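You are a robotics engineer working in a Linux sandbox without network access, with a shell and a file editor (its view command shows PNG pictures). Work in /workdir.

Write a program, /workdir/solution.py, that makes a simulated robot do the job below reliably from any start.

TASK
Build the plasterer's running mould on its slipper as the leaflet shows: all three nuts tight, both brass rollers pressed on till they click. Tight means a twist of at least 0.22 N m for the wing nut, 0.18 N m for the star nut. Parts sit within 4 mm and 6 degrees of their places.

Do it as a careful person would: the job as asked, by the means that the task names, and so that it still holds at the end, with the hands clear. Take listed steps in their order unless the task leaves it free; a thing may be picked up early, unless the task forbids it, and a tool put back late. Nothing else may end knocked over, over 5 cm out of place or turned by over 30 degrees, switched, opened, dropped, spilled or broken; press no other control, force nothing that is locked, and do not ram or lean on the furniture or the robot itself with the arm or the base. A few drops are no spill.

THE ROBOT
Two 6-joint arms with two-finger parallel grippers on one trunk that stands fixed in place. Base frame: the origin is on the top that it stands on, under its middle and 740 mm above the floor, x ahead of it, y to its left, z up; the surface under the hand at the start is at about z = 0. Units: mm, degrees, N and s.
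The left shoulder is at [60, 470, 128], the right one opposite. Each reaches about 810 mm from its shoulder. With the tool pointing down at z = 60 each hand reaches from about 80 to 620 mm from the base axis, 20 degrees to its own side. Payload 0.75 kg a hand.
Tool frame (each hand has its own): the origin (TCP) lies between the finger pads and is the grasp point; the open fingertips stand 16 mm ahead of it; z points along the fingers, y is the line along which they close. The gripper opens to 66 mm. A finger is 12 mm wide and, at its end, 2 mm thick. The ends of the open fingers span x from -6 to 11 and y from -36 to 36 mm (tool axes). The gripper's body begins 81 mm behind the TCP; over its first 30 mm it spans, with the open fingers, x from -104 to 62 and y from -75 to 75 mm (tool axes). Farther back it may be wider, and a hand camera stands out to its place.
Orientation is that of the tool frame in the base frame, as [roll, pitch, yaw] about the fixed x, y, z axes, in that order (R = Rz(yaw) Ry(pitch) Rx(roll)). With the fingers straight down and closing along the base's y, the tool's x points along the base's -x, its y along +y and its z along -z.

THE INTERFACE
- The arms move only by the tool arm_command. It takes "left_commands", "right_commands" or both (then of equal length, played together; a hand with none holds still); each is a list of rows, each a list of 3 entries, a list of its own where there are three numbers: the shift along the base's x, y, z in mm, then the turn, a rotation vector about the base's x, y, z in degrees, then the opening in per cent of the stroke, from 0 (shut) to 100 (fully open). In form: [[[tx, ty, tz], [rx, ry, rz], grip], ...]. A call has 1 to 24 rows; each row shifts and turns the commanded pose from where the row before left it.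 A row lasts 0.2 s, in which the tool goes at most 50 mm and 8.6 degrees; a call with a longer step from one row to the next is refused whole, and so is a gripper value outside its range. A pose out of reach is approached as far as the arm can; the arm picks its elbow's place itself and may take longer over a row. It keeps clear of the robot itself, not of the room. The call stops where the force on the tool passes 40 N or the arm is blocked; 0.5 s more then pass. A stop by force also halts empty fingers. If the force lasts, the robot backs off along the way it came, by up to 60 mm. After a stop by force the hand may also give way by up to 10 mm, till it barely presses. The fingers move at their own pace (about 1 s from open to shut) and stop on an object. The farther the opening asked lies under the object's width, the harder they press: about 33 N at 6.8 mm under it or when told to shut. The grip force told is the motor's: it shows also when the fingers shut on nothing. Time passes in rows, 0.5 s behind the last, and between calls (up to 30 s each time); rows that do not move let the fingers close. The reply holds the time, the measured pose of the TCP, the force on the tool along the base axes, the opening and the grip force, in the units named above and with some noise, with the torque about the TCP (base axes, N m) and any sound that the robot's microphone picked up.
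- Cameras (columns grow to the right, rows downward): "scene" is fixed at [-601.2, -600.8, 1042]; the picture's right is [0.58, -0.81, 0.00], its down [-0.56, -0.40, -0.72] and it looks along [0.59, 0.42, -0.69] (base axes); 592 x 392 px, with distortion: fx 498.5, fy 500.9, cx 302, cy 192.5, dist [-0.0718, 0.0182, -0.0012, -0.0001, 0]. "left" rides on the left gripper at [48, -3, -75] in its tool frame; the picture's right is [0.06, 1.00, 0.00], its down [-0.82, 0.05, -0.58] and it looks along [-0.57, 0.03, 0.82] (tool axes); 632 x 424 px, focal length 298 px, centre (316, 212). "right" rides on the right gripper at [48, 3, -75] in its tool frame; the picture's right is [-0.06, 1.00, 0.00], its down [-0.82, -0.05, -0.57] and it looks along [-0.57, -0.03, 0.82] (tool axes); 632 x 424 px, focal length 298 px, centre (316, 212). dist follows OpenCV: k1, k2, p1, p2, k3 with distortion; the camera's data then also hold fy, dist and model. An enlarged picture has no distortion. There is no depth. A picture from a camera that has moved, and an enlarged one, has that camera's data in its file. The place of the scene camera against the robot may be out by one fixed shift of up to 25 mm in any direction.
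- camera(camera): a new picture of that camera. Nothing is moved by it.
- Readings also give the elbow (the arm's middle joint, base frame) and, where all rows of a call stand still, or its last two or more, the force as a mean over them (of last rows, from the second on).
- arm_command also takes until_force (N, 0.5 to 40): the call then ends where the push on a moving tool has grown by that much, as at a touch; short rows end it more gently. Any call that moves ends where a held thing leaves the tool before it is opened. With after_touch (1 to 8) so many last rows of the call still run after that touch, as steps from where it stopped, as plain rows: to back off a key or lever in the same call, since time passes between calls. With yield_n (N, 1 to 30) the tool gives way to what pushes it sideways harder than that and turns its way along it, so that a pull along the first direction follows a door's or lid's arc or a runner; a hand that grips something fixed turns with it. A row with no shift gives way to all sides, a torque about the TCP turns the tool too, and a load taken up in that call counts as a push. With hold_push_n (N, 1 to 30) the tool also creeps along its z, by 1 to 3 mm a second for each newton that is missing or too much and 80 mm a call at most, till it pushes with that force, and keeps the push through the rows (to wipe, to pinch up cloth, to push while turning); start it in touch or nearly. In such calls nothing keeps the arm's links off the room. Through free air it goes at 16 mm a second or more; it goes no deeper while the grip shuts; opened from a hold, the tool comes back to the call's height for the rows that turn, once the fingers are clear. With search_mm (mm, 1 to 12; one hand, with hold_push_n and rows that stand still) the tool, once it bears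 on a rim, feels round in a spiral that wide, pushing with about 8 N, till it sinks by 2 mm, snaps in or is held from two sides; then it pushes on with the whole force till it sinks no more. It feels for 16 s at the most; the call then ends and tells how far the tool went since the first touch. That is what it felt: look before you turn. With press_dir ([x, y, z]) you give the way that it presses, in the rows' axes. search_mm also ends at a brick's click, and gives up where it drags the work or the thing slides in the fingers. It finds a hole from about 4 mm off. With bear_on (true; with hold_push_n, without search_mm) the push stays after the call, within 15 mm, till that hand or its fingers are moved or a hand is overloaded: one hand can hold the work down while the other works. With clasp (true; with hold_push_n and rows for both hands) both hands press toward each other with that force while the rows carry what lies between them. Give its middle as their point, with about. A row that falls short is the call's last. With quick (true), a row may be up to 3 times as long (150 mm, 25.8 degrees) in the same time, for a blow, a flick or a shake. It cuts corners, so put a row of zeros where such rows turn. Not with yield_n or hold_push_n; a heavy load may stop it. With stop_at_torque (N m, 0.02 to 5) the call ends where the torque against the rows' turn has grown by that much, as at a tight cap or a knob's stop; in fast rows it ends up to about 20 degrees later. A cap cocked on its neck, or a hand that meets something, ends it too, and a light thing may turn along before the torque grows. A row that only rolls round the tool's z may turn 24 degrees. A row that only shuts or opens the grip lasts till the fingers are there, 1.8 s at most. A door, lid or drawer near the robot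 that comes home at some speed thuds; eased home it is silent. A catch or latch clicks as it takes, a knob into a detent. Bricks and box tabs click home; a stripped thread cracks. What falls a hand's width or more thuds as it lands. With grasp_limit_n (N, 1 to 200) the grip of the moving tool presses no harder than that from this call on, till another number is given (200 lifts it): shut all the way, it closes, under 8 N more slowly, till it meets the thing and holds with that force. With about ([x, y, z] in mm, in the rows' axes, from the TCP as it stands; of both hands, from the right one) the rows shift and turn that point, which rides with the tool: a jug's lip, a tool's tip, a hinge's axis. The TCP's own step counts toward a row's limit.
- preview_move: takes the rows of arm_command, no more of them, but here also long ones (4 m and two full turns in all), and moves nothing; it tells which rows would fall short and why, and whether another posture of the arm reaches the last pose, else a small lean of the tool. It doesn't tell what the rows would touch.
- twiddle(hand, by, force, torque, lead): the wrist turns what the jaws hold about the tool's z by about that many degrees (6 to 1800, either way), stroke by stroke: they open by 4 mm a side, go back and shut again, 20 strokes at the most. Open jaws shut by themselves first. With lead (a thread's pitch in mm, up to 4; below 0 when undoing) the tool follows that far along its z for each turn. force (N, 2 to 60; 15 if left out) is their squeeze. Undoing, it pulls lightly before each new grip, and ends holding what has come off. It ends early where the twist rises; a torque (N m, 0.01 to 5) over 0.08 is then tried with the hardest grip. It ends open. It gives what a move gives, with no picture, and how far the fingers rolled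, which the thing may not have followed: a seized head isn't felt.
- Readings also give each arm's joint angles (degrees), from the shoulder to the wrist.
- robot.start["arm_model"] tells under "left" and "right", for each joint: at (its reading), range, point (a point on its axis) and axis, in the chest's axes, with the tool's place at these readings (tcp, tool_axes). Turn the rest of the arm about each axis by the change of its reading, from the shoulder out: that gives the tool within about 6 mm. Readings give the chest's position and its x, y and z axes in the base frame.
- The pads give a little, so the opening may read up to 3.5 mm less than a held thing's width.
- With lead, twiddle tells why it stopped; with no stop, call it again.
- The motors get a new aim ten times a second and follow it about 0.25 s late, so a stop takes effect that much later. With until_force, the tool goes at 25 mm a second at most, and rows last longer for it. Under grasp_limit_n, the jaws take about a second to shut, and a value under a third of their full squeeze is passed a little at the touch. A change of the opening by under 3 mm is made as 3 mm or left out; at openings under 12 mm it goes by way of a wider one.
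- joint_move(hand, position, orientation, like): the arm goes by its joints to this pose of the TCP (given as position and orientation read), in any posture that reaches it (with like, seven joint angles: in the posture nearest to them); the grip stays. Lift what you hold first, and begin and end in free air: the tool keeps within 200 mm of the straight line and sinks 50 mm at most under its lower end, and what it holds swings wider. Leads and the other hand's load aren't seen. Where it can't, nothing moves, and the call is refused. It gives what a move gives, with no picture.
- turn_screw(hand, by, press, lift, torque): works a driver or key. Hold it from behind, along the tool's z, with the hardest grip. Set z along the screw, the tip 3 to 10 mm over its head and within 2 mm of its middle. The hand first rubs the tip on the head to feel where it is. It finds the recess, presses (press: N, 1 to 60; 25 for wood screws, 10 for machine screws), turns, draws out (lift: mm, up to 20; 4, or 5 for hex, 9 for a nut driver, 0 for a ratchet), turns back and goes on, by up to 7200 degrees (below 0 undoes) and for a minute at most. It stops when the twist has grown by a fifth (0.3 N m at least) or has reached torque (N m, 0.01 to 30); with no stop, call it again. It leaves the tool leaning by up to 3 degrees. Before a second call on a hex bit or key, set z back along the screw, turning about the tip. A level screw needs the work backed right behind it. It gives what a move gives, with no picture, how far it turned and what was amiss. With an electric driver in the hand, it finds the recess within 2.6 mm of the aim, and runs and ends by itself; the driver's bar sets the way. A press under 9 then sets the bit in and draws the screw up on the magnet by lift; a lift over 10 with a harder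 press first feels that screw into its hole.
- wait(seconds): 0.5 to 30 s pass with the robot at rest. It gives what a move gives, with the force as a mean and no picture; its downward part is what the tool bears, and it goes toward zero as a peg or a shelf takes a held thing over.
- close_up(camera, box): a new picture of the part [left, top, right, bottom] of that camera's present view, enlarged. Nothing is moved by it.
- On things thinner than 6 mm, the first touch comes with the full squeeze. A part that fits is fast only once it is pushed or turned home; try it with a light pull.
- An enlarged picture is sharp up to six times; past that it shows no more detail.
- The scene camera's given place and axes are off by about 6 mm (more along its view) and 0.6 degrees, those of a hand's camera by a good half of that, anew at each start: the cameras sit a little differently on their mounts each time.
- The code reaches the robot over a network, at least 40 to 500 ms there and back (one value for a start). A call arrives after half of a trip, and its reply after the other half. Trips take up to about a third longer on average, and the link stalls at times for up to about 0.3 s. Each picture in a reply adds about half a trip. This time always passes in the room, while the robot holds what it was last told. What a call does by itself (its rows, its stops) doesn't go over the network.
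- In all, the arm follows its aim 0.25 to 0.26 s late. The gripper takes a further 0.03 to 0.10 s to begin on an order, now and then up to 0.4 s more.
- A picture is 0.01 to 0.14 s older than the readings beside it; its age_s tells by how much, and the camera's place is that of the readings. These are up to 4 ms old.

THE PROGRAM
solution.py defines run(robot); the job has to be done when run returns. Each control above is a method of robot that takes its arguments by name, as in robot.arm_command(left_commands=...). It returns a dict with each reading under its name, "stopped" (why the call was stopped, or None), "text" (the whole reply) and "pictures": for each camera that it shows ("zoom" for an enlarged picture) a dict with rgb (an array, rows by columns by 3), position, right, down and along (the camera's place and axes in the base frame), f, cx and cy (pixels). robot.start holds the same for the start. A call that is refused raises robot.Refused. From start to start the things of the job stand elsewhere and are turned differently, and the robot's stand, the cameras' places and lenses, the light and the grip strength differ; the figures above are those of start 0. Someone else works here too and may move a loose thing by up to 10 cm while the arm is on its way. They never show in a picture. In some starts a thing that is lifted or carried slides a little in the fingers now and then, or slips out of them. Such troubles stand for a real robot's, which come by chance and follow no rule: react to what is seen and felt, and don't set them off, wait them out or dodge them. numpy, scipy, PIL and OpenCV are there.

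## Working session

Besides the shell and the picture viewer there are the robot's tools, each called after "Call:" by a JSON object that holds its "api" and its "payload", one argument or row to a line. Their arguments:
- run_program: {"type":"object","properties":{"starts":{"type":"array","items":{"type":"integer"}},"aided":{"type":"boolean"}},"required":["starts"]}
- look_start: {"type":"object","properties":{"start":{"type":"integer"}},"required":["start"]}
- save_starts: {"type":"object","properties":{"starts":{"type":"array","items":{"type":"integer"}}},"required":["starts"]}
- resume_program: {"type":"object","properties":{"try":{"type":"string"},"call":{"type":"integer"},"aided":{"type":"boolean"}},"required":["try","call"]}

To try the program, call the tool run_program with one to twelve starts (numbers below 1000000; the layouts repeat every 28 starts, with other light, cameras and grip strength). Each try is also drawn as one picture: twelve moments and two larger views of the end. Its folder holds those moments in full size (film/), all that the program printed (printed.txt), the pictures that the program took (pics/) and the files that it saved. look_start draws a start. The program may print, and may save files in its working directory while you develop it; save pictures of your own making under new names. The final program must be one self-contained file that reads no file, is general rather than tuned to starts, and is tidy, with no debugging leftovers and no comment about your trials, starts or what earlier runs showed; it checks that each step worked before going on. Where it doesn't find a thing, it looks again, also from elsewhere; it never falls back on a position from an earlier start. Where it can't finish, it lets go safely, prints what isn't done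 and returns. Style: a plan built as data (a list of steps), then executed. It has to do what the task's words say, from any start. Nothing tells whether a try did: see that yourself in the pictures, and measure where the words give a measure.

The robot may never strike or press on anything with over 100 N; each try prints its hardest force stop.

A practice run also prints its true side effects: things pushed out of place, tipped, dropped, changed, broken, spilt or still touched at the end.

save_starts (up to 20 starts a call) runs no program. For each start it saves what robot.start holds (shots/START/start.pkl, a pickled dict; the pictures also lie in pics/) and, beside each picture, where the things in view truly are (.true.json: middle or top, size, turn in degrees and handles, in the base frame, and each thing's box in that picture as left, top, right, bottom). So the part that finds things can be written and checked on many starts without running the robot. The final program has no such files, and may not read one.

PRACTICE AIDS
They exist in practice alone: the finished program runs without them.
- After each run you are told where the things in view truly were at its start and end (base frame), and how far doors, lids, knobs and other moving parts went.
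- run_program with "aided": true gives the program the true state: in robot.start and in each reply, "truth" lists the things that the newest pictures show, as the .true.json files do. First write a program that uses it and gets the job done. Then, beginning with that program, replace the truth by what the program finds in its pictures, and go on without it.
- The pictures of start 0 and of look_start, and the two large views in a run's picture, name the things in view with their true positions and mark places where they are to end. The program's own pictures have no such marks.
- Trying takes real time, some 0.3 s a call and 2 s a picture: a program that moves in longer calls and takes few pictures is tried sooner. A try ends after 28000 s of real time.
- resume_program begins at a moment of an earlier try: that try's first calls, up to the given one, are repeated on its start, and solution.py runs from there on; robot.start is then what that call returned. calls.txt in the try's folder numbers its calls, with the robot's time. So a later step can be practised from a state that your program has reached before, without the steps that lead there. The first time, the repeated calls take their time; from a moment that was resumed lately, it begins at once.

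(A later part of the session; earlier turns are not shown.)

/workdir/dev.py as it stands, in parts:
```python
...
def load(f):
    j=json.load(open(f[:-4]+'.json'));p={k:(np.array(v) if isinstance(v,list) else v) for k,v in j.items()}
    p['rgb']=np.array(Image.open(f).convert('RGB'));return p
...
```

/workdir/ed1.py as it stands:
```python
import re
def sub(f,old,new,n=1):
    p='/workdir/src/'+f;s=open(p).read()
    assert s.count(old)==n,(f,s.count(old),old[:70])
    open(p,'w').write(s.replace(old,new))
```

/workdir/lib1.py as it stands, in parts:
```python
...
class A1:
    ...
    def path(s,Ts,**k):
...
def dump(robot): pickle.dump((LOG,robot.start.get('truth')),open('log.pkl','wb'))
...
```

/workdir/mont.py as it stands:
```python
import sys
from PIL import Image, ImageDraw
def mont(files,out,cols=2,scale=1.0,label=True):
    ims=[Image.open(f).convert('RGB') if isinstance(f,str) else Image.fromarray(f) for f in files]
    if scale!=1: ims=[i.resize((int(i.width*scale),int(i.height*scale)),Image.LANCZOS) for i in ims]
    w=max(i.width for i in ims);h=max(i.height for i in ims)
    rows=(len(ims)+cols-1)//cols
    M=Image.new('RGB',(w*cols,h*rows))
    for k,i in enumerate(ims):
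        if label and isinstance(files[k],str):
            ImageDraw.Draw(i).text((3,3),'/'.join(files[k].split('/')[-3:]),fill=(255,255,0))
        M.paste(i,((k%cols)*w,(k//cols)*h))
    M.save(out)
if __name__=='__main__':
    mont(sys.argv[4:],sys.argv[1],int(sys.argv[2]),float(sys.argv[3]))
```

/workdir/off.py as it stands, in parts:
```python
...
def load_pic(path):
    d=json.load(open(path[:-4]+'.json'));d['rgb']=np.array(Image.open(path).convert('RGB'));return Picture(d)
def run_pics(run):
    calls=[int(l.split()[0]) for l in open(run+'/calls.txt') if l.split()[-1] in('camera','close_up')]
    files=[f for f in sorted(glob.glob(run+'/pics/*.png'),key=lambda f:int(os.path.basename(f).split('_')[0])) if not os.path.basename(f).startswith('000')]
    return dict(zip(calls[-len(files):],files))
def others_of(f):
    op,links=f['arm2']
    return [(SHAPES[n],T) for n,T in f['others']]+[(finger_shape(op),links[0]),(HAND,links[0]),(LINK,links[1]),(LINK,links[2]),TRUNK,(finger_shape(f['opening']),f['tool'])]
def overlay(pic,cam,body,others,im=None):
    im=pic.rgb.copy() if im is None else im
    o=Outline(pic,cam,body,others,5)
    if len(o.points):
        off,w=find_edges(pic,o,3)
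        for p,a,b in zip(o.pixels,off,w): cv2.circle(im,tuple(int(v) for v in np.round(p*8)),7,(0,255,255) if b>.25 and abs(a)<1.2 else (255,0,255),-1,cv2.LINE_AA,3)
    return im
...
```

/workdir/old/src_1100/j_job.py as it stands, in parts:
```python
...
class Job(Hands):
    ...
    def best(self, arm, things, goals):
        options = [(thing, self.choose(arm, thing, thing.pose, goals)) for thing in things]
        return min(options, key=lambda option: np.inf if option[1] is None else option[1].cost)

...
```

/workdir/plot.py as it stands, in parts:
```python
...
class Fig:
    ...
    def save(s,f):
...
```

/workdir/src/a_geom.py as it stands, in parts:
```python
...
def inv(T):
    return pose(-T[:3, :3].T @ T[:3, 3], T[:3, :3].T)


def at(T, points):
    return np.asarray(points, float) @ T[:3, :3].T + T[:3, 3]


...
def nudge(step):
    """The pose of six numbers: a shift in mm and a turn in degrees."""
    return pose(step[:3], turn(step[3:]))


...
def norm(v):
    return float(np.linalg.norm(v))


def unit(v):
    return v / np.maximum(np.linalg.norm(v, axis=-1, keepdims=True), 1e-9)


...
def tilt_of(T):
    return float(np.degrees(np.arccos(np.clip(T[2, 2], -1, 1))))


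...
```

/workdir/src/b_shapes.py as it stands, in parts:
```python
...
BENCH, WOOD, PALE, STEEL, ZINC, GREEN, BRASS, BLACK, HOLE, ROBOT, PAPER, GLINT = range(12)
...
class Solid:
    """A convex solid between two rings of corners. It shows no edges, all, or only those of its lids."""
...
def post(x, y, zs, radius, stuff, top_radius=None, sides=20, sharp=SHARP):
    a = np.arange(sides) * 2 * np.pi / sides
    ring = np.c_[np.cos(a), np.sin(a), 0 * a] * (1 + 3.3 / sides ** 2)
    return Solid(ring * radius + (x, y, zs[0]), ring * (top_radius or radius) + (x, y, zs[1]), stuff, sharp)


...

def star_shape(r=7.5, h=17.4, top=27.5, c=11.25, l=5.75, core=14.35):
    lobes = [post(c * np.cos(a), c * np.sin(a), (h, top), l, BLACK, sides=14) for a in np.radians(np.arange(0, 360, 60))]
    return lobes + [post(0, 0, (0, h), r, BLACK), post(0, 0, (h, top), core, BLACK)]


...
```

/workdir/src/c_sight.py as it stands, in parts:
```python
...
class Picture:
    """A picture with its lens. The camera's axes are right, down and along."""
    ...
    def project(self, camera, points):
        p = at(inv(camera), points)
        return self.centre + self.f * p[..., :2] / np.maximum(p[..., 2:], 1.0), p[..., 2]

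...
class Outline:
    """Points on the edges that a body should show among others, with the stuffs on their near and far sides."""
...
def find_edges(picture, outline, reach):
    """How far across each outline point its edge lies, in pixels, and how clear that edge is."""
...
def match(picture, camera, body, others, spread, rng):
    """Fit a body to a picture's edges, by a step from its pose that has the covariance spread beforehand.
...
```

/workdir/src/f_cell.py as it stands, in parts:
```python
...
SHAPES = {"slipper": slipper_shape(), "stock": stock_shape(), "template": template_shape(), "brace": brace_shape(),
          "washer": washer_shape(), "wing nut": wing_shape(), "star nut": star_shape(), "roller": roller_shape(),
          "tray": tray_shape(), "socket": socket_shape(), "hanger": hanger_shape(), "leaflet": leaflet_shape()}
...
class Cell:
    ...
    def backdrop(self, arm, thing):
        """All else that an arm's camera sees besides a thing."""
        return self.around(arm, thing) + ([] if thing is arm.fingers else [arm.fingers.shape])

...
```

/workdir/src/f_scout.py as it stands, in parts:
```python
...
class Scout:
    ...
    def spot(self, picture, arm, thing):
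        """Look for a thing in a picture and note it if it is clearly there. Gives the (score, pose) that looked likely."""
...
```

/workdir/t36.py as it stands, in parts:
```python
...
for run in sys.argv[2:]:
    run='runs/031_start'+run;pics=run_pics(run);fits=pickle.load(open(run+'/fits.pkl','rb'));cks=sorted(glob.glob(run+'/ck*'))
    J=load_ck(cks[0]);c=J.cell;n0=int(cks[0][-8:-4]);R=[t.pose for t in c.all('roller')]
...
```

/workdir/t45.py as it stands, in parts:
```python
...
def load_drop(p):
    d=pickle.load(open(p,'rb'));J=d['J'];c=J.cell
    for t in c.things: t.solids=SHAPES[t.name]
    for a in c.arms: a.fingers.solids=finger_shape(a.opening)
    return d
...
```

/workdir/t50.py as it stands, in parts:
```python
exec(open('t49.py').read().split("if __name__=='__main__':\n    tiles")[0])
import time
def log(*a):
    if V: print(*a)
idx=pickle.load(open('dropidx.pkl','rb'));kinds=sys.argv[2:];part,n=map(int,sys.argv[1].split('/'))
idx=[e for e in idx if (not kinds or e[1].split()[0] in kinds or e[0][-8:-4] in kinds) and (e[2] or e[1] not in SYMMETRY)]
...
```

View /workdir/v/m.png

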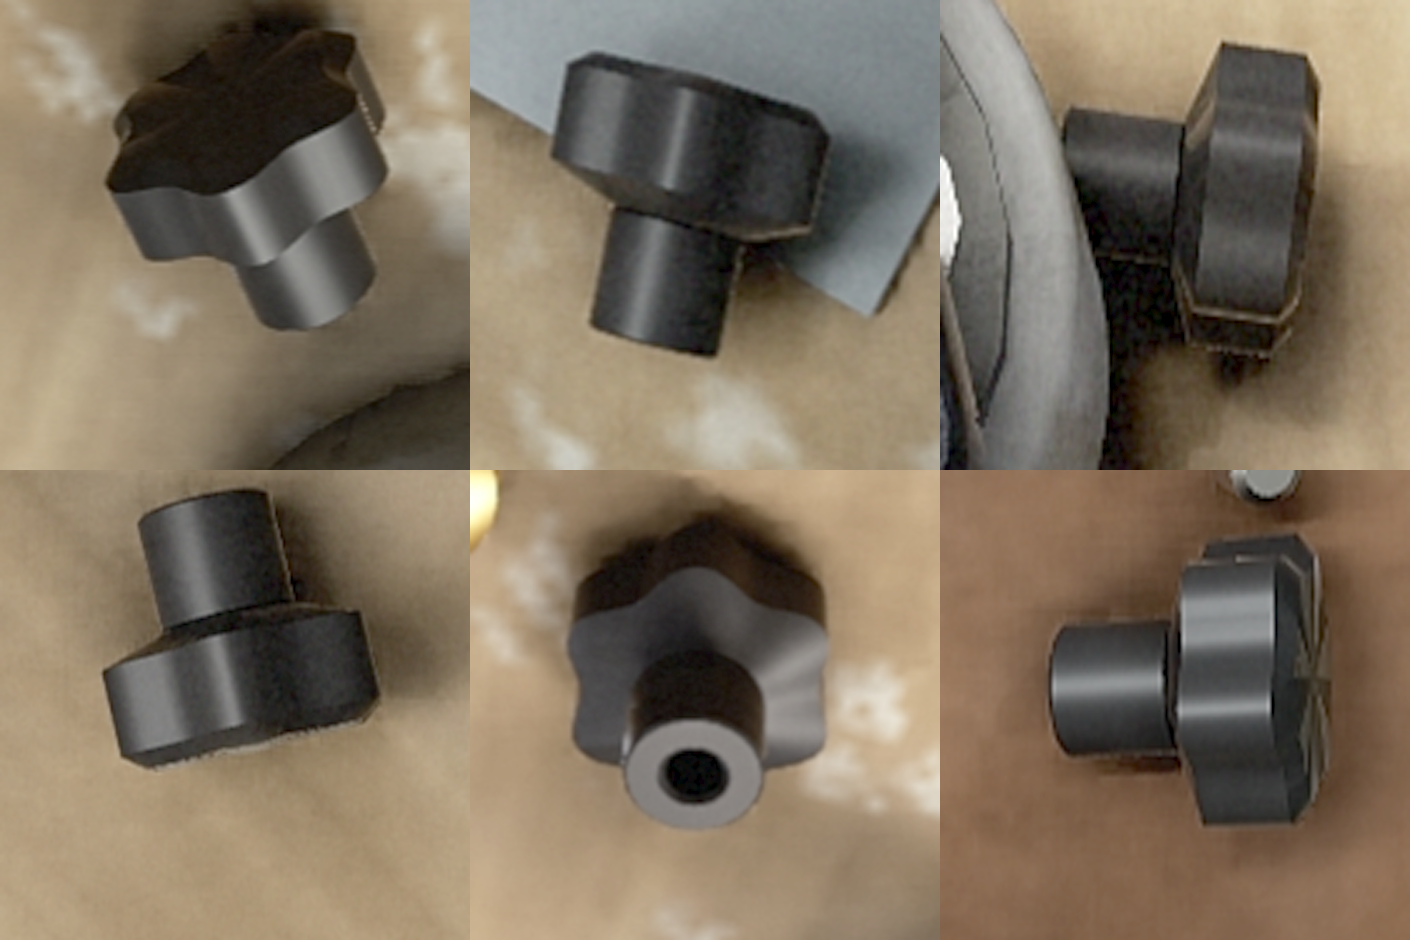

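```bash
cd /workdir && cat > ed7.py <<'E'
from ed1 import sub
sub('src/b_shapes.py','''def star_shape(r=7.5, h=17.4, top=27.5, c=11.25, l=5.75, core=14.35):
    lobes = [post(c * np.cos(a), c * np.sin(a), (h, top), l, BLACK, sides=14) for a in np.radians(np.arange(0, 360, 60))]
    return lobes + [post(0, 0, (0, h), r, BLACK), post(0, 0, (h, top), core, BLACK)]
''','''def star_shape(r=7.0, neck=14.5, h=17.4, t=26.7, top=29.0, c=11.25, l=5.75, core=14.35, k=14.0):
    knob = [post(c * np.cos(a), c * np.sin(a), (h, t), l, BLACK, sides=14) for a in np.radians(np.arange(0, 360, 60))]
    knob += [post(0, 0, (h, t), core, BLACK)]
    rims = [solid.corners[len(solid.corners) // 2:] for solid in knob]
    return (knob + [Solid(rim, rim * (k / 17, k / 17, top / t), BLACK) for rim in rims]
            + [post(0, 0, (0, neck), r, BLACK), post(0, 0, (neck, h), r, BLACK, core)])
''')
E
python3 ed7.py; cat > sf2.py <<'E'
# refit of the star on drop pictures + upright ones
exec(open('t49.py').read().split("if __name__=='__main__':\n    tiles")[0])
import inspect
def log(*a): pass
kind,fn,names='star nut',star_shape,sys.argv[1].split()
par={k:v.default for k,v in inspect.signature(fn).parameters.items()};D=[]
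if not os.path.exists('starD.pkl'):
  for p,k,zoom,t in pickle.load(open('dropidx.pkl','rb')):
    name=p.split('start')[1].replace('/drop_','_')[:-4]
    if name in '112_0745 113_0376 114_0347 116_0634 116_0638 117_0416 119_0706 119_0710 120_0339 90_1093 90_1097'.split():
        d=load_drop(p);J=d['J'];c=J.cell;arm=getattr(c,d['side']);pic=Picture(d['raw']);th=c.things[d['k']]
        for b in c.belief.members: b.upset=False
        th.upset=True;J.scout.tried=[];J.scout.spot(pic,arm,th);x=max(J.scout.tried,key=first)
        print(name,round(x[0],2),tilt_of(x[2]),flush=True)
        D.append((dict(cam=arm.camera.pose,T=x[2]@nudge(x[4].step)),pic,c.backdrop(arm,th)))
  U=[]
  for run in ('035_start64','035_start66','035_start67','035_start84','035_start87'):
    run='runs/'+run;F=pickle.load(open(run+'/fits.pkl','rb'));P=run_pics(run);seen=set()
    for f in F[::-1]:
        if f['kind']==kind and f['pic'] in P and f['pic'] not in seen and f['q']>.45:
            seen.add(f['pic']);pic=load_pic(P[f['pic']])
            if pic.f/norm(f['T'][:3,3]-f['cam'][:3,3])>2.5: U.append((f,pic,others_of(f)))
  D+=U[::max(1,len(U)//9)][:9];pickle.dump(D,open('starD.pkl','wb'))
D=pickle.load(open('starD.pkl','rb'))
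def score(par,show=False):
    sh=fn(**par);out=[];zs=[];ims=[]
    for n,(f,pic,o) in enumerate(D):
        s=[.5,.5,.5,2,2,2] if n<11 else [.3,.3,.3,.2,.2,.3]
        m=match(pic,f['cam'],(sh,f['T']),o,np.diag(np.square(s))+np.outer(*[np.r_[unit(at(inv(f['T']),f['cam'][:3,3]))*1.0,0,0,0]]*2),np.random.default_rng(0))
        if m is None: continue
        T=f['T']@nudge(m.step);e=Outline(pic,f['cam'],(sh,T),o,3);off,w=find_edges(pic,e,5);sc=pic.f/np.median(e.depth)
        out.append((np.mean(np.minimum(w,.6)/.6*np.exp(-(off/sc/.3)**2)),m.quality,m.step[2]*(n>10)*2))
        if show:
            f['T']=T
            c=pic.project(f['cam'],at(T,np.mean([s.middle for s in sh],0)))[0];k=5/sc;ims.append(cv2.warpAffine(overlay(pic,f['cam'],(sh,T),o),np.array([[k,0,125-k*c[0]],[0,k,125-k*c[1]]]),(250,250)))
    if show: ims=(ims+[0*ims[0]]*20)[:20];Image.fromarray(np.vstack([np.hstack(ims[k:k+5]) for k in range(0,20,5)])).save('v/a.png')
    return np.mean(out,0)
print(score(par,True));best=score(par);print(len(D),best)
for d in (.6,.3):
    for n in names:
        for sg in (1,-1):
            for _ in range(3):
                p={**par,n:round(par[n]+sg*d,2)};s=score(p)
                if s[0]>best[0]+.003: best,par=s,p
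                else: break
    print(best,{n:par[n] for n in names},flush=True)
score(par,True)
E
(time python3 sf2.py "r neck h t top c l core k") > sf2.log 2>&1 &
timeout 550 python3 t50.py 0/1 wing > w.log 2>&1; cat w.log; cat sf2.log
```

```text
wing nut 112_0552  t  0 FOUND q0.76 p5 t3 d5 | q0.60 p0 t91 d7 18s
wing nut 112_0556  t  0 ----- q0.30 p0 t114 d93 | q0.24 p0 t116 d100 12s
wing nut 112_0631  t114 ----- q0.67 p0 t90 d10 | q0.36 p0 t39 d13 10s
wing nut 112_0635  t114 FOUND q0.80 p0 t0 d50 | q0.79 p0 t113 d7 16s
wing nut 113_0239  t  0 FOUND q0.96 p0 t0 d8 | q0.51 p0 t44 d8 11s
wing nut 113_0243  t  0 FOUND q0.74 p5 t2 d11 | q0.39 p0 t43 d9 9s
wing nut 113_0275  t  0 FOUND q0.80 p5 t2 d12 | q0.52 p5 t39 d20 15s
wing nut 113_0279  t  0 FOUND q0.75 p0 t0 d7 | q0.32 p0 t41 d6 13s
wing nut 114_0249  t  0 FOUND q0.91 p0 t0 d4 | q0.51 p0 t45 d6 11s
wing nut 114_0253  t  0 FOUND q0.82 p0 t0 d9 | q0.31 p0 t38 d6 13s
wing nut 114_0297  t114 FOUND q0.82 p0 t112 d5 | q0.36 p5 t56 d8 12s
wing nut 114_0301  t114 FOUND q0.85 p0 t113 d6 | q0.29 p0 t40 d13 11s
wing nut 115_0276  t  0 ----- q0.30 p5 t149 d90 | q0.29 p0 t0 d28 11s
wing nut 115_0280  t  0 FOUND q0.84 p5 t2 d7 | q0.34 p0 t37 d37 14s
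wing nut 115_0350  t 42 FOUND q0.77 p0 t43 d5 | q0.37 p5 t103 d13 13s
wing nut 115_0354  t 42 FOUND q0.78 p0 t43 d2 | q0.33 p0 t89 d10 13s
wing nut 116_0299  t  0 FOUND q0.87 p0 t0 d8 | q0.58 p0 t46 d14 11s
wing nut 116_0303  t  0 ----- q0.20 p0 t113 d110 | q0.19 p0 t0 d88 10s
wing nut 116_0339  t 90 FOUND q0.79 p0 t88 d9 | q0.38 p0 t40 d16 11s
wing nut 116_0343  t 90 ----- q0.62 p0 t88 d8 | q0.30 p0 t90 d11 12s
wing nut 117_0261  t  0 FOUND q0.87 p0 t0 d9 | q0.57 p0 t44 d3 11s
wing nut 117_0265  t  0 ----- q0.35 p0 t0 d8 | q0.34 p0 t116 d17 10s
wing nut 117_0338  t  0 FOUND q0.84 p0 t0 d6 | q0.42 p0 t44 d2 12s
wing nut 117_0342  t  0 ----- q0.51 p5 t106 d2 | q0.35 p0 t0 d7 13s
wing nut 119_0597  t  0 FOUND q0.86 p0 t0 d8 | q0.41 p5 t37 d10 12s
wing nut 119_0601  t  0 FOUND q0.83 p0 t0 d12 | q0.37 p0 t43 d1 12s
wing nut 119_0657  t 90 FOUND q0.81 p0 t93 d8 | q0.34 p0 t43 d18 11s
wing nut 119_0661  t 90 FOUND q0.77 p0 t87 d9 | q0.36 p0 t42 d76 14s
wing nut 120_0257  t 90 FOUND q0.71 p0 t87 d5 | q0.31 p0 t43 d14 15s
wing nut 120_0261  t 90 FOUND q0.74 p0 t88 d4 | q0.35 p0 t41 d7 16s
wing nut 120_0288  t  0 FOUND q0.78 p5 t2 d13 | q0.51 p0 t40 d5 15s
wing nut 120_0292  t  0 FOUND q0.79 p0 t0 d4 | q0.58 p0 t41 d9 14s
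wing nut 68_0738   t  0 ----- q0.43 p0 t43 d6 | q0.36 p0 t44 d107 11s
wing nut 68_0742   t  0 FOUND q0.81 p5 t2 d8 | q0.36 p0 t49 d9 10s
wing nut 90_0973   t114 FOUND q0.83 p0 t114 d5 | q0.48 p0 t117 d7 13s
wing nut 90_0977   t114 FOUND q0.75 p0 t114 d3 | q0.34 p0 t118 d9 13s
wing nut 90_0999   t 90 ----- q0.67 p5 t112 d133 | q0.66 p0 t91 d4 11s
wing nut 90_1003   t 90 ----- q0.32 p5 t42 d111 | q0.28 p5 t35 d74 13s
112_0745 0.59 99.34044017107992
113_0376 0.79 84.19985285888256
114_0347 0.62 90.0
116_0634 0.59 66.08055111110589
116_0638 0.76 64.96357266552846
117_0416 0.66 180.0
119_0706 0.81 180.0
119_0710 0.7 180.0
120_0339 0.86 180.0
90_1093 0.67 90.0
90_1097 0.53 98.29245715747864
[0.65 0.81 0.  ]
20 [0.65 0.81 0.  ]
Traceback (most recent call last):
  File "/workdir/sf2.py", line 43, in <module>
    p={**par,n:round(par[n]+sg*d,2)};s=score(p)
                     ~~~^^^
KeyError: 'neck'

real	2m40.114s
user	2m31.429s
sys	0m6.765sTraceback (most recent call last):
  File "/workdir/ed7.py", line 2, in <module>
    sub('src/b_shapes.py','''def star_shape(r=7.5, h=17.4, top=27.5, c=11.25, l=5.75, core=14.35):
    ~~~^^^^^^^^^^^^^^^^^^^^^^^^^^^^^^^^^^^^^^^^^^^^^^^^^^^^^^^^^^^^^^^^^^^^^^^^^^^^^^^^^^^^^^^^^^^
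        lobes = [post(c * np.cos(a), c * np.sin(a), (h, top), l, BLACK, sides=14) for a in np.radians(np.arange(0, 360, 60))]
        ^^^^^^^^^^^^^^^^^^^^^^^^^^^^^^^^^^^^^^^^^^^^^^^^^^^^^^^^^^^^^^^^^^^^^^^^^^^^^^^^^^^^^^^^^^^^^^^^^^^^^^^^^^^^^^^^^^^^^
    ...<6 lines>...
                + [post(0, 0, (0, neck), r, BLACK), post(0, 0, (neck, h), r, BLACK, core)])
                ^^^^^^^^^^^^^^^^^^^^^^^^^^^^^^^^^^^^^^^^^^^^^^^^^^^^^^^^^^^^^^^^^^^^^^^^^^^
    ''')
    ^^^^
  File "/workdir/ed1.py", line 3, in sub
    p='/workdir/src/'+f;s=open(p).read()
                          ~~~~^^^
FileNotFoundError: [Errno 2] No such file or directory: '/workdir/src/src/b_shapes.py'
```

```bash
cd /workdir && sed -i "s#'src/b_shapes.py'#'b_shapes.py'#" ed7.py && python3 ed7.py; (time python3 sf2.py "r neck h t top c l core k") > sf2.log 2>&1 &
cd /workdir; timeout 560 python3 t50.py 0/1 washer > w.log 2>&1; cat w.log; cat sf2.log
```

```text
washer   113_0194  t180 FOUND q0.93 p0 t0 d5 | 1s
washer   113_0198  t180 FOUND q0.98 p0 t0 d6 | 1s
washer   114_0223  t180 FOUND q0.97 p0 t0 d3 | 1s
washer   114_0227  t180 FOUND q0.93 p0 t0 d5 | 1s
washer   115_0225  t159 FOUND q0.82 p5 t17 d2 | 2s
washer   115_0229  t159 FOUND q0.83 p5 t21 d7 | 2s
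washer   116_0250  t 23 FOUND q0.81 p5 t23 d7 | 1s
washer   116_0254  t 23 FOUND q0.90 p5 t24 d6 | 1s
washer   117_0235  t  0 FOUND q0.98 p0 t0 d4 | 1s
washer   117_0239  t  0 FOUND q0.97 p0 t0 d2 | 1s
washer   120_0201  t  0 FOUND q0.90 p0 t0 d5 | 1s
washer   120_0205  t  0 FOUND q0.97 p0 t0 d5 | 1s
washer   68_0713   t  0 FOUND q0.87 p0 t0 d5 | 1s
washer   68_0717   t  0 FOUND q0.95 p0 t0 d6 | 1s
```

```bash
cd /workdir; timeout 570 python3 t50.py 0/2 brace stock template > w.log 2>&1; cat w.log; cat sf2.log
```

```text
template 112_0656  t 89 ----- q0.14 p0 t92 d268 | q0.13 p0 t81 d352 16s
stock    113_0089  t101 FOUND q0.84 p5 t101 d4 | q0.43 p5 t81 d14 8s
brace    113_0111  t  0 FOUND q0.84 p0 t0 d5 | q0.52 p0 t94 d14 17s
brace    113_0135  t  0 FOUND q0.89 p0 t0 d222 | q0.52 p5 t61 d185 12s
template 113_0301  t 90 ----- q0.87 p0 t90 d3 | q0.83 p5 t7 d93 11s
stock    114_0090  t  0 ----- q0.80 p0 t0 d20 | 8s
brace    114_0113  t  0 FOUND q0.89 p0 t0 d3 | q0.44 p0 t86 d13 17s
brace    114_0136  t  0 ----- q0.40 p0 t88 d111 | q0.30 p5 t13 d183 15s
template 114_0322  t 98 FOUND q0.85 p5 t98 d7 | q0.22 p0 t0 d87 15s
stock    115_0098  t  0 FOUND q0.90 p0 t0 d3 | q0.32 p0 t91 d72 9s
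brace    115_0121  t  0 FOUND q0.87 p0 t0 d1 | q0.61 p0 t92 d32 15s
brace    115_0145  t  0 FOUND q0.93 p0 t0 d129 | q0.71 p0 t88 d38 19s
template 115_0375  t 80 FOUND q0.80 p5 t78 d2 | q0.66 p0 t82 d24 9s
stock    116_0143  t  0 FOUND q0.73 p5 t14 d53 | q0.24 p0 t90 d118 11s
brace    116_0166  t 94 ----- q0.38 p5 t106 d259 | q0.37 p5 t42 d254 15s
brace    116_0188  t 94 ----- q0.29 p0 t92 d135 | q0.16 p0 t0 d124 14s
template 116_0364  t 90 FOUND q0.81 p0 t90 d9 | q0.45 p0 t89 d36 10s
stock    117_0103  t 98 FOUND q0.71 p5 t98 d2 | q0.42 p0 t91 d14 17s
brace    117_0125  t  0 FOUND q0.91 p0 t0 d1 | q0.57 p5 t84 d15 15s
brace    117_0148  t107 ----- q0.08 p0 t93 d181 | q0.07 p5 t32 d165 14s
template 117_0364  t100 FOUND q0.72 p5 t101 d3 | q0.49 p0 t80 d31 12s
template 119_0681  t 90 FOUND q0.76 p0 t90 d6 | q0.52 p5 t12 d70 11s
stock    120_0065  t  0 ----- q0.80 p0 t0 d26 | 6s
brace    120_0087  t  0 FOUND q0.89 p0 t0 d3 | q0.62 p5 t97 d23 14s
brace    120_0111  t  0 ----- q0.29 p0 t90 d154 | q0.28 p0 t91 d186 14s
template 120_0312  t 90 FOUND q0.77 p0 t90 d2 | q0.62 p0 t88 d29 10s
template 68_0763   t 98 ----- q0.23 p5 t15 d100 | q-0.00 p5 t26 d179 14s
template 90_1024   t 81 ----- q0.48 p0 t0 d103 | 5s
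[0.59 0.73 0.71]
20 [0.59 0.74 0.05]
[ 0.64  0.81 -0.68] {'r': 7.6, 'neck': 14.5, 'h': 16.8, 't': 27.3, 'top': 29.0, 'c': 11.25, 'l': 5.75, 'core': 14.35, 'k': 14.6}
[ 0.65  0.82 -1.02] {'r': 7.9, 'neck': 14.5, 'h': 16.8, 't': 27.6, 'top': 29.0, 'c': 11.25, 'l': 5.75, 'core': 14.35, 'k': 14.6}

real	3m51.562s
user	3m42.685s
sys	0m7.515s
```

View /workdir/v/a.png

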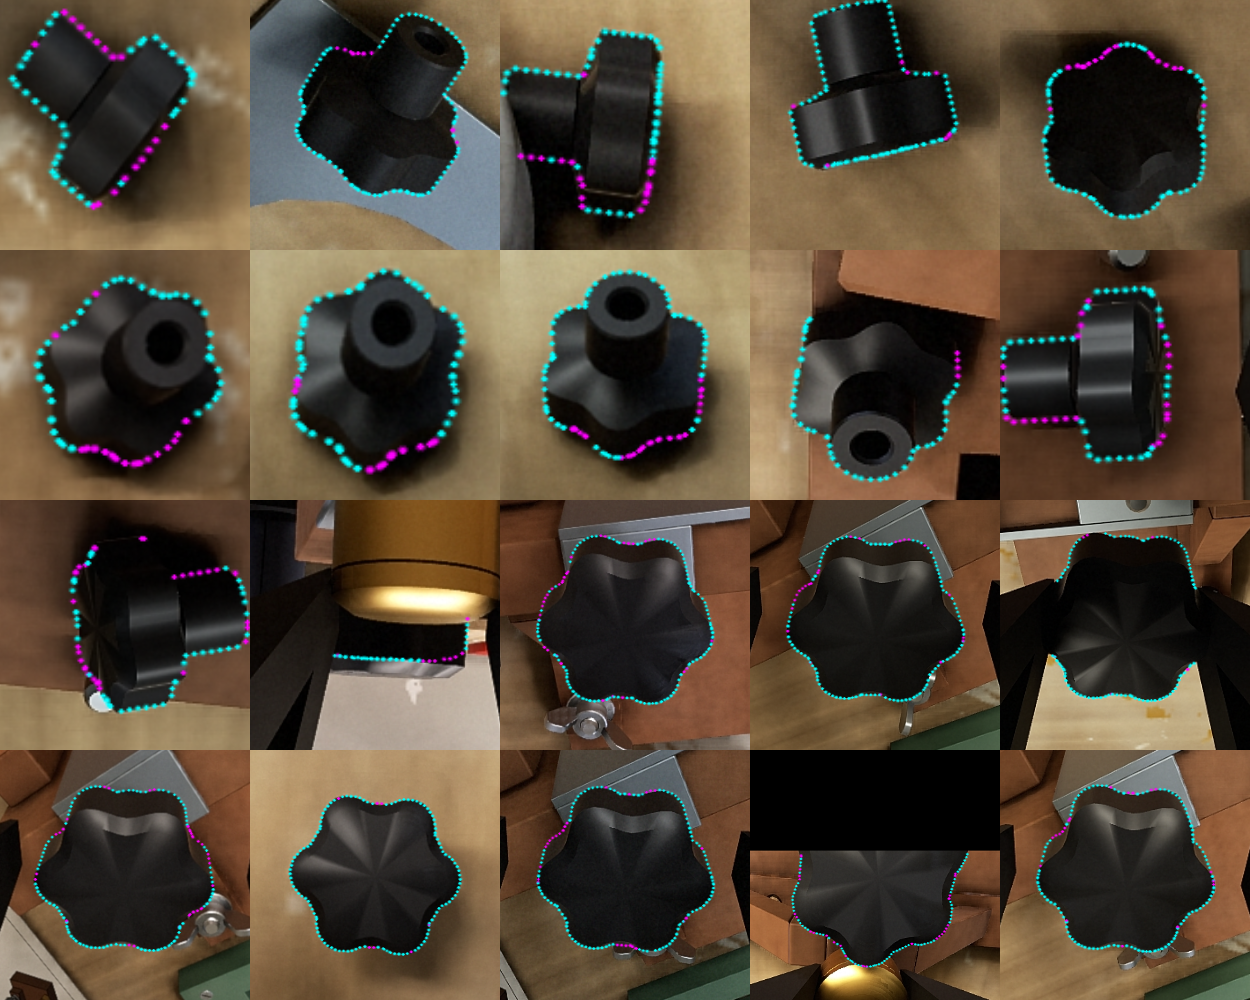

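```bash
cd /workdir; python3 mont.py v/m.png 7 1 v/d/temp_*.png v/d/stoc_*.png v/d/brac_*.png
```

```text
(no output)
```

View /workdir/v/m.png

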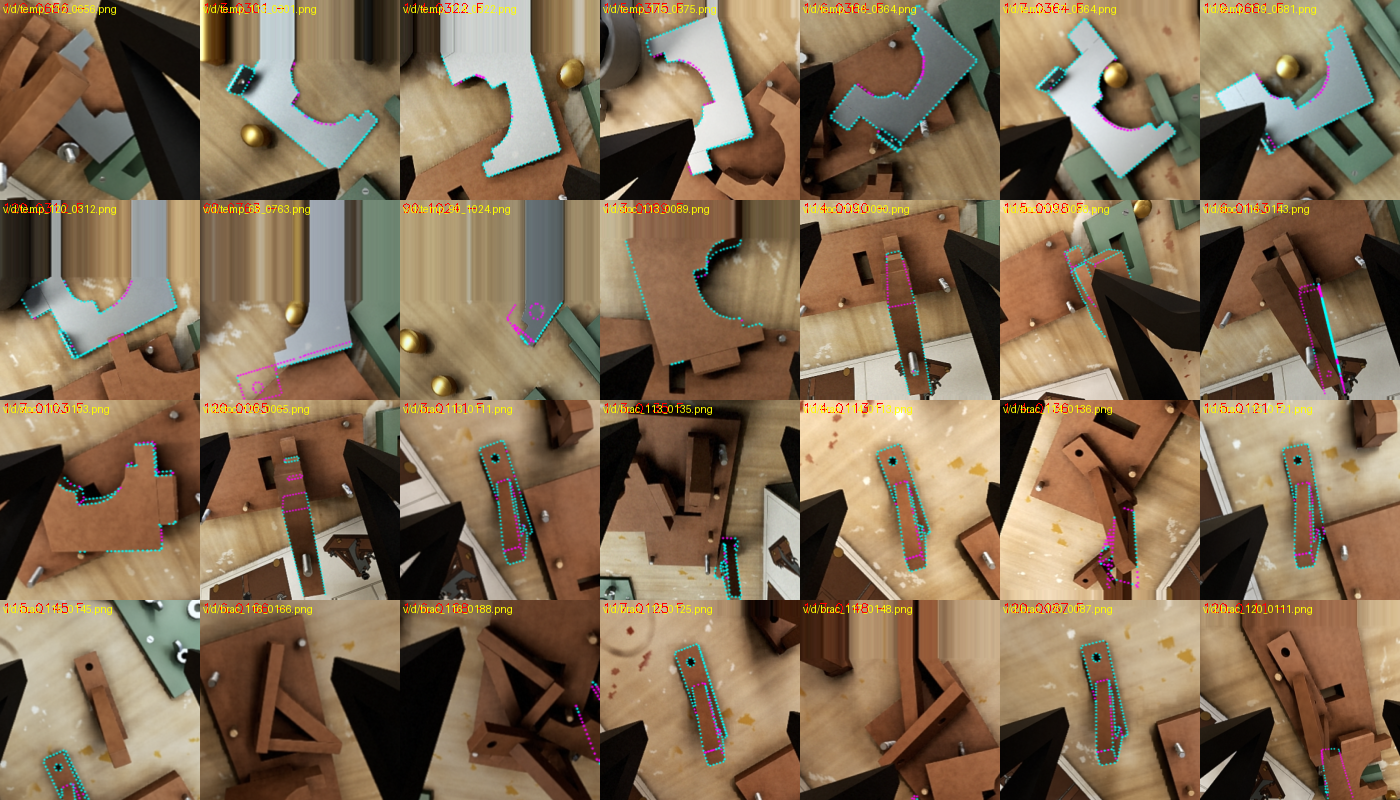

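```bash
cd /workdir; sed -i 's/def star_shape(r=7.0, neck=14.5, h=17.4, t=26.7, top=29.0, c=11.25, l=5.75, core=14.35, k=14.0)/def star_shape(r=7.3, neck=14.5, h=17.1, t=26.9, top=29.0, c=11.25, l=5.75, core=14.35, k=14.2)/' src/b_shapes.py; (python3 t50.py 0/1 star > s.log 2>&1 &) ; grep -l "slipped out" runs/*/log.txt runs/*/printed.txt; for f in runs/03[0-6]*/log.txt; do grep -H -B1 "TROUBLE the .* slipped" $f | grep -v DROPPED | grep -v TROUBLE | cut -c1-260; done; echo; grep -h "slid\|left the tool" runs/*/log.txt | cut -c1-250 | head -20; ls runs/035_start90
```

```text
runs/035_start66/log.txt
runs/035_start90/log.txt
runs/036_start112/log.txt
runs/036_start113/log.txt
runs/036_start114/log.txt
runs/036_start115/log.txt
runs/036_start116/log.txt
runs/036_start117/log.txt
runs/036_start119/log.txt
runs/036_start120/log.txt
runs/036_start68/log.txt
runs/036_start90/log.txt
runs/035_start66/printed.txt
runs/035_start90/printed.txt
runs/035_start66/log.txt-[550 715s] arm_command {} stopped: stopped in row 10 (right hand): the held thing left the tool; the commanded pose is now the measured one heard: thud
runs/035_start90/log.txt-[1668 1748s] arm_command {} stopped: stopped in row 10 (left hand): the held thing left the tool; the commanded pose is now the measured one heard: thud
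--
--
--
--
--
--
--
--
--
--
--
--
--
--
--
--
--
--
--
--
--
--
--
--
--
--
--
--
--
--
--
--
--
--
--
--
--
--
--
--
--
--
--
--
--
--
--
--
--
--
--
--
--
--
--
--
--
--
--
--
--
--
--
--
--
--
--

[342 408s] arm_command {} stopped: stopped in row 1 (right hand): the held thing left the tool; the commanded pose is now the measured one 
[353 418s] arm_command {} stopped: stopped in row 2 (right hand): the held thing left the tool; the commanded pose is now the measured one 
[550 715s] arm_command {} stopped: stopped in row 10 (right hand): the held thing left the tool; the commanded pose is now the measured one heard: thud
[1668 1748s] arm_command {} stopped: stopped in row 10 (left hand): the held thing left the tool; the commanded pose is now the measured one heard: thud
[140 304s] arm_command {} stopped: stopped in row 5 (right hand): the held thing left the tool; the commanded pose is now the measured one 
[332 533s] arm_command {} stopped: stopped in row 6 (right hand): the held thing left the tool; the commanded pose is now the measured one 
[1019 1068s] arm_command {} stopped: stopped in row 11 (left hand): the held thing left the tool; the commanded pose is now the measured one heard: thud
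calls.txt
ck_0029.pkl
ck_0050.pkl
ck_0079.pkl
ck_0108.pkl
ck_0143.pkl
ck_0174.pkl
ck_0367.pkl
ck_1275.pkl
ck_1307.pkl
ck_1441.pkl
ck_1498.pkl
ck_1652.pkl
film
film.png
fits.pkl
log.txt
moves.pkl
ov
pics
printed.txt
solution.py
```

```bash
cd /workdir; grep -H "left the tool" runs/*/log.txt | cut -c1-120; grep -v "  fit" runs/035_start66/log.txt | grep -B6 -A14 "left the tool" | cut -c1-220; grep -v "  fit" runs/035_start90/log.txt | grep -B6 -A14 "left the tool" | cut -c1-220;  grep -v "  fit" runs/036_start90/log.txt | grep -B6 -A6 "left the tool" | cut -c1-220
```

```text
runs/023_start2/log.txt:[342 408s] arm_command {} stopped: stopped in row 1 (right hand): the held thing left the tool; 
runs/023_start2/log.txt:[353 418s] arm_command {} stopped: stopped in row 2 (right hand): the held thing left the tool; 
runs/035_start66/log.txt:[550 715s] arm_command {} stopped: stopped in row 10 (right hand): the held thing left the tool
runs/035_start90/log.txt:[1668 1748s] arm_command {} stopped: stopped in row 10 (left hand): the held thing left the too
runs/036_start115/log.txt:[140 304s] arm_command {} stopped: stopped in row 5 (right hand): the held thing left the tool
runs/036_start117/log.txt:[332 533s] arm_command {} stopped: stopped in row 6 (right hand): the held thing left the tool
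runs/036_start90/log.txt:[1019 1068s] arm_command {} stopped: stopped in row 11 (left hand): the held thing left the too
[513 686s] preview right hand would fall short: row 4 (row 4: the arm would mee
[517 686s] preview right hand would fall short: row 4 (row 4: the arm would mee
[534 690s] preview right hand would fall short: row 4 (row 4: the arm would mee
[534 690s] shift right wing nut [254.72  -8.21 146.05] cost 2.8743628646731465 [  -2.03   -5.57   17.41 -139.03  -97.35  -19.54] 28.888028625407532
[545 708s]    off [ 0.01  0.05  0.1  -0.01  0.18 -0.01] False
[549 710s] in hand wing nut True 14.8 [ 0.3  -0.18 -1.01 -0.94  1.57  0.38]
[550 715s] arm_command {} stopped: stopped in row 10 (right hand): the held thing left the tool; the commanded pose is now the measured one heard: thud
[550 715s] TROUBLE the wing nut slipped out of the fingers
[550 715s] LOST wing nut [ 164.35 -145.74  116.79   -3.43   -2.74  126.99]
[556 724s]    spot wing nut score 0.55 [ 282.8  -104.72    0.      0.      0.     -7.59] None None
[556 724s]    spot wing nut score 0.48 [ 282.08 -120.42    0.      0.      0.    175.93] q 0.47 n 20 [ 5.4   0.25 -2.82  0.    0.01 18.64]
[556 724s]    spot wing nut score 0.45 [284.35 -60.8    0.     0.     0.   -37.52] q 0.04 n 27 [-11.17   3.36  -2.87  -0.    -0.     9.42]
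[556 724s]    spot wing nut score 0.44 [282.58 -71.88   0.     0.     0.   143.77] None None
[556 724s]    spot wing nut score 0.42 [ -43.99 -213.96    0.      0.      0.     41.02] q 0.36 n 20 [ 2.62 -0.44 -2.17 -0.    0.    6.55]
[556 724s]    spot wing nut score 0.41 [280.86 -92.93   0.     0.     0.   176.66] None None
[557 724s]    spot wing nut score 0.34 [ 109.17 -250.29    0.     -0.     -0.   -177.9 ] q 0.24 n 150 [-1.39  0.34 -2.92 -0.   -0.   -1.76]
[557 724s]    spot wing nut score 0.30 [ 109.28 -298.38    0.     -0.     -0.   -179.76] q 0.16 n 163 [-0.81 -1.    1.    0.    0.    6.4 ]
[557 724s]    spot wing nut score 0.22 [ 109.44 -274.48    0.     -0.     -0.   -176.51] q 0.15 n 160 [-0.86  4.29  0.68 -0.    0.    5.83]
[557 724s]    spot wing nut score 0.22 [ 109.73 -324.      0.     -0.     -0.   -179.4 ] q 0.28 n 92 [-2.49 -0.91 -2.77 -0.   -0.    5.03]
[557 724s]    spot wing nut score 0.18 [ 109.46 -312.93    0.     -0.     -0.   -177.24] q 0.18 n 167 [-0.49 -3.22 -0.01 -0.    0.    3.83]
[558 724s]    spot wing nut score 0.62 [287.99 -29.16   0.     0.     0.   -41.97] q 0.00 n 98 [-9.1  -2.11 -2.54 -0.   -0.    7.92]
[1652 1717s] tight wing nut 0.58 [ 41.73 107.03  38.69]
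[1652 1717s] CHECKPOINT 12
[1652 1717s] STEP 12 fit template left real 3908
[1652 1717s] move template cost 3.1458664309668616 [ -36.9   -10.75  146.43   -0.   -166.     -0.  ] 16.5
[1663 1736s]    off [-0.26  0.18 -0.57 -0.05 -0.03  0.21] False
[1667 1738s] in hand template True 1.9 [ 0.89  0.09  0.95 -0.02  0.26  0.18]
[1668 1748s] arm_command {} stopped: stopped in row 10 (left hand): the held thing left the tool; the commanded pose is now the measured one heard: thud
[1668 1748s] TROUBLE the template slipped out of the fingers
[1668 1748s] LOST template [202.95 208.04 213.9   -5.05  -3.2    3.25]
[1673 1758s]    spot template score 0.79 [  52.12 -100.99   14.     -0.     -0.   -154.99] q 0.03 n 179 [-19.1   -6.87   0.12  -0.02  -0.03   1.62]
[1673 1758s]    spot template score 0.77 [ 57.21 -96.68  14.     0.     0.   151.38] q 0.04 n 174 [ -6.65 -27.36   0.24   0.03  -0.02   7.73]
[1673 1758s]    spot template score 0.77 [ 104.34 -102.85   14.      0.      0.    -69.65] q 0.10 n 131 [ 1.22  7.44  0.29  0.08 -0.05 -0.33]
[1673 1758s]    spot template score 0.75 [ 61.51 -90.57  14.     0.     0.    37.44] q 0.07 n 84 [-1.32  8.01  0.04  0.01 -0.04  2.88]
[1673 1758s]    spot template score 0.75 [ 101.37 -102.58   14.     -0.     -0.   -143.45] q 0.00 n 141 [-11.99  -6.95   0.06  -0.    -0.     4.57]
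[1673 1758s]    spot template score 0.74 [  64.81 -103.25   14.     -0.     -0.   -107.33] q 0.08 n 158 [-3.34  5.39  0.46  0.21  0.03  6.79]
[1677 1773s]    spot template score 0.76 [180.41 311.15  14.     0.     0.   118.89] q 0.62 n 201 [-0.29 -0.06 -0.11 -0.02 -0.02  0.25]
[1677 1773s]    spot template score 0.72 [186.87 320.97  14.     0.     0.   -76.52] q 0.23 n 81 [ 0.85 -2.02  0.22  0.12  0.01  0.6 ]
[1677 1773s]    spot template score 0.66 [170.88 314.11  14.     0.     0.     3.26] q 0.60 n 181 [-0.25  1.15  0.14 -0.32 -0.2  -1.71]
[1677 1773s]    spot template score 0.58 [ 187.1   239.98   14.     -0.     -0.   -106.22] q 0.24 n 137 [-22.29  -8.48   0.35   0.13  -0.03   1.56]
[1677 1773s]    spot template score 0.52 [188.96 125.27  14.     0.     0.   178.04] q 0.55 n 262 [-0.13 -0.06  0.01 -1.24  0.02 -0.42]
[1677 1773s]    spot template score 0.50 [ 191.09  308.2    14.     -0.     -0.   -134.72] q 0.32 n 81 [-11.17 -22.12   0.64   0.64   0.04  14.13]
[993 1024s] DROPPED wing nut [236.05 -24.08 174.66   1.45   0.72  51.03]
[993 1024s] TROUBLE the wing nut slipped out of the fingers
[1003 1038s] LANDED wing nut [([211.0, -28.0, 29.0], 4.0, 90)]
[1003 1038s] move template cost 3.025555514151038 [ -36.9   -10.75  146.43   -0.   -166.     -0.  ] 16.5
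[1014 1057s]    off [-0.21  0.78  0.35  0.01 -0.2   0.13] False
[1018 1060s] in hand template True 1.9 [ 1.09  0.13 -0.27  0.05  0.95  0.38]
[1019 1068s] arm_command {} stopped: stopped in row 11 (left hand): the held thing left the tool; the commanded pose is now the measured one heard: thud
[1019 1068s] DROPPED template [210.2  183.06 204.2   -4.38  -2.71  -0.74]
[1019 1068s] TROUBLE the template slipped out of the fingers
[1027 1083s] LANDED template [([36.0, 280.0, 3.0], 9.0, 81)]
[1029 1085s] preview left hand would fall short: row 4 (row 4: the arm would meet
[1030 1085s] preview left hand would fall short: row 4 (row 4: the arm would meet
[1031 1085s] preview left hand would fall short: row 4 (row 4: the arm would meet
```

```bash
cd /workdir; for s in 115 117; do grep -v "  fit\|spot\|preview" runs/036_start$s/log.txt | grep -B6 -A8 "left the tool" | cut -c1-220; echo; done; cat runs/035_start90/printed.txt | tail -20; cat s.log
```

```text
[116 269s] DROPPED brace [ 249.61 -116.42   78.29   -0.1     0.2    -1.18]
[116 269s] TROUBLE the brace slipped out of the fingers
[124 282s] LANDED brace [([271.0, -189.0, 48.0], -98.0, 0)]
[124 282s] shift right brace [196.23  69.73  21.98] cost 3.315337918044433 [   0.     29.7    62.67  115.82 -115.82   21.47] 29.8
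[136 298s]    off [-0.37  0.61 -0.48  0.06 -0.01  0.1 ] False
[139 301s] in hand brace True 15.1 [ 0.57 -0.    1.06  0.05 -0.02 -0.45]
[140 304s] arm_command {} stopped: stopped in row 5 (right hand): the held thing left the tool; the commanded pose is now the measured one 
[140 304s] DROPPED brace [ 175.3  -260.65  107.75    1.97   -2.3   -18.67]
[140 304s] TROUBLE the brace slipped out of the fingers
[148 316s] LANDED brace [([174.0, -272.0, 48.0], -102.0, 0)]
[202 330s] move washer cost 4.184718971702461 [  0.     2.89  17.86 109.16 109.16 -31.3 ] 35.58264999551783
[213 350s]    off [-0.92 -0.28  1.68 -0.04  0.04 -0.05] False
[218 354s] in hand washer True 21.4 [ 0.82  0.06 -1.71  0.26 -0.06  0.37]
[219 358s] DROPPED washer [ 146.44 -198.51   57.26    7.71  -20.86 -140.92]
[219 358s] TROUBLE the washer slipped out of the fingers

[255 452s] DROPPED wing nut [ 195.9  -131.95   73.91    1.39   -1.38 -124.78]
[255 452s] TROUBLE the wing nut slipped out of the fingers
[265 468s] LANDED wing nut [([128.0, -187.0, 12.0], -50.0, 0)]
[316 505s] shift right wing nut [196.93  71.55  22.  ] cost 3.3553847364513567 [  -2.64   -7.25   16.55 -131.66  -92.19  -32.83] 28.925120732952664
[326 524s]    off [-0.51 -0.17  0.05 -0.06 -0.19  0.26] False
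[331 529s] in hand wing nut True 14.8 [ 0.94 -0.04  0.13 -0.36 -0.59 -0.25]
[332 533s] arm_command {} stopped: stopped in row 6 (right hand): the held thing left the tool; the commanded pose is now the measured one 
[332 533s] DROPPED wing nut [ 106.3  -199.96   43.35   -6.9    -3.33  128.38]
[332 533s] TROUBLE the wing nut slipped out of the fingers
[342 550s] LANDED wing nut [([128.0, -187.0, 12.0], -50.0, 0)]
[342 550s] move template cost 2.678589141570603 [ -36.9   -10.75  146.43   -0.   -166.     -0.  ] 16.5
[354 574s]    off [ 0.5   0.32 -0.25 -0.01  0.1  -0.12] False
[358 576s] in hand template True 1.6 [-0.45 -0.1   0.43  0.    0.2   0.06]
[359 583s] arm_command {} stopped: None heard: thud
[359 583s] DROPPED template [207.31 244.92 186.16   0.14  -0.32   0.01]

fit washer (left): the fingers don't get round the washer
fit washer (left): the fingers don't get round the washer
fit template (left): the template slipped out of the fingers
fit template (left): the template can't be found
fit template (left): the template can't be found
fit template (left): the template can't be found
fit template (left): the template can't be found
fit template (left): the template can't be found
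fit template (left): the template can't be found
fit template (left): the template can't be found
FAILED ('fit', 'template', 'left')
step 12 real 5440 sim 2779
star nut 112_0745  t 90 ----- q0.66 p5 t91 d7 | q0.35 p0 t179 d11 11s
```

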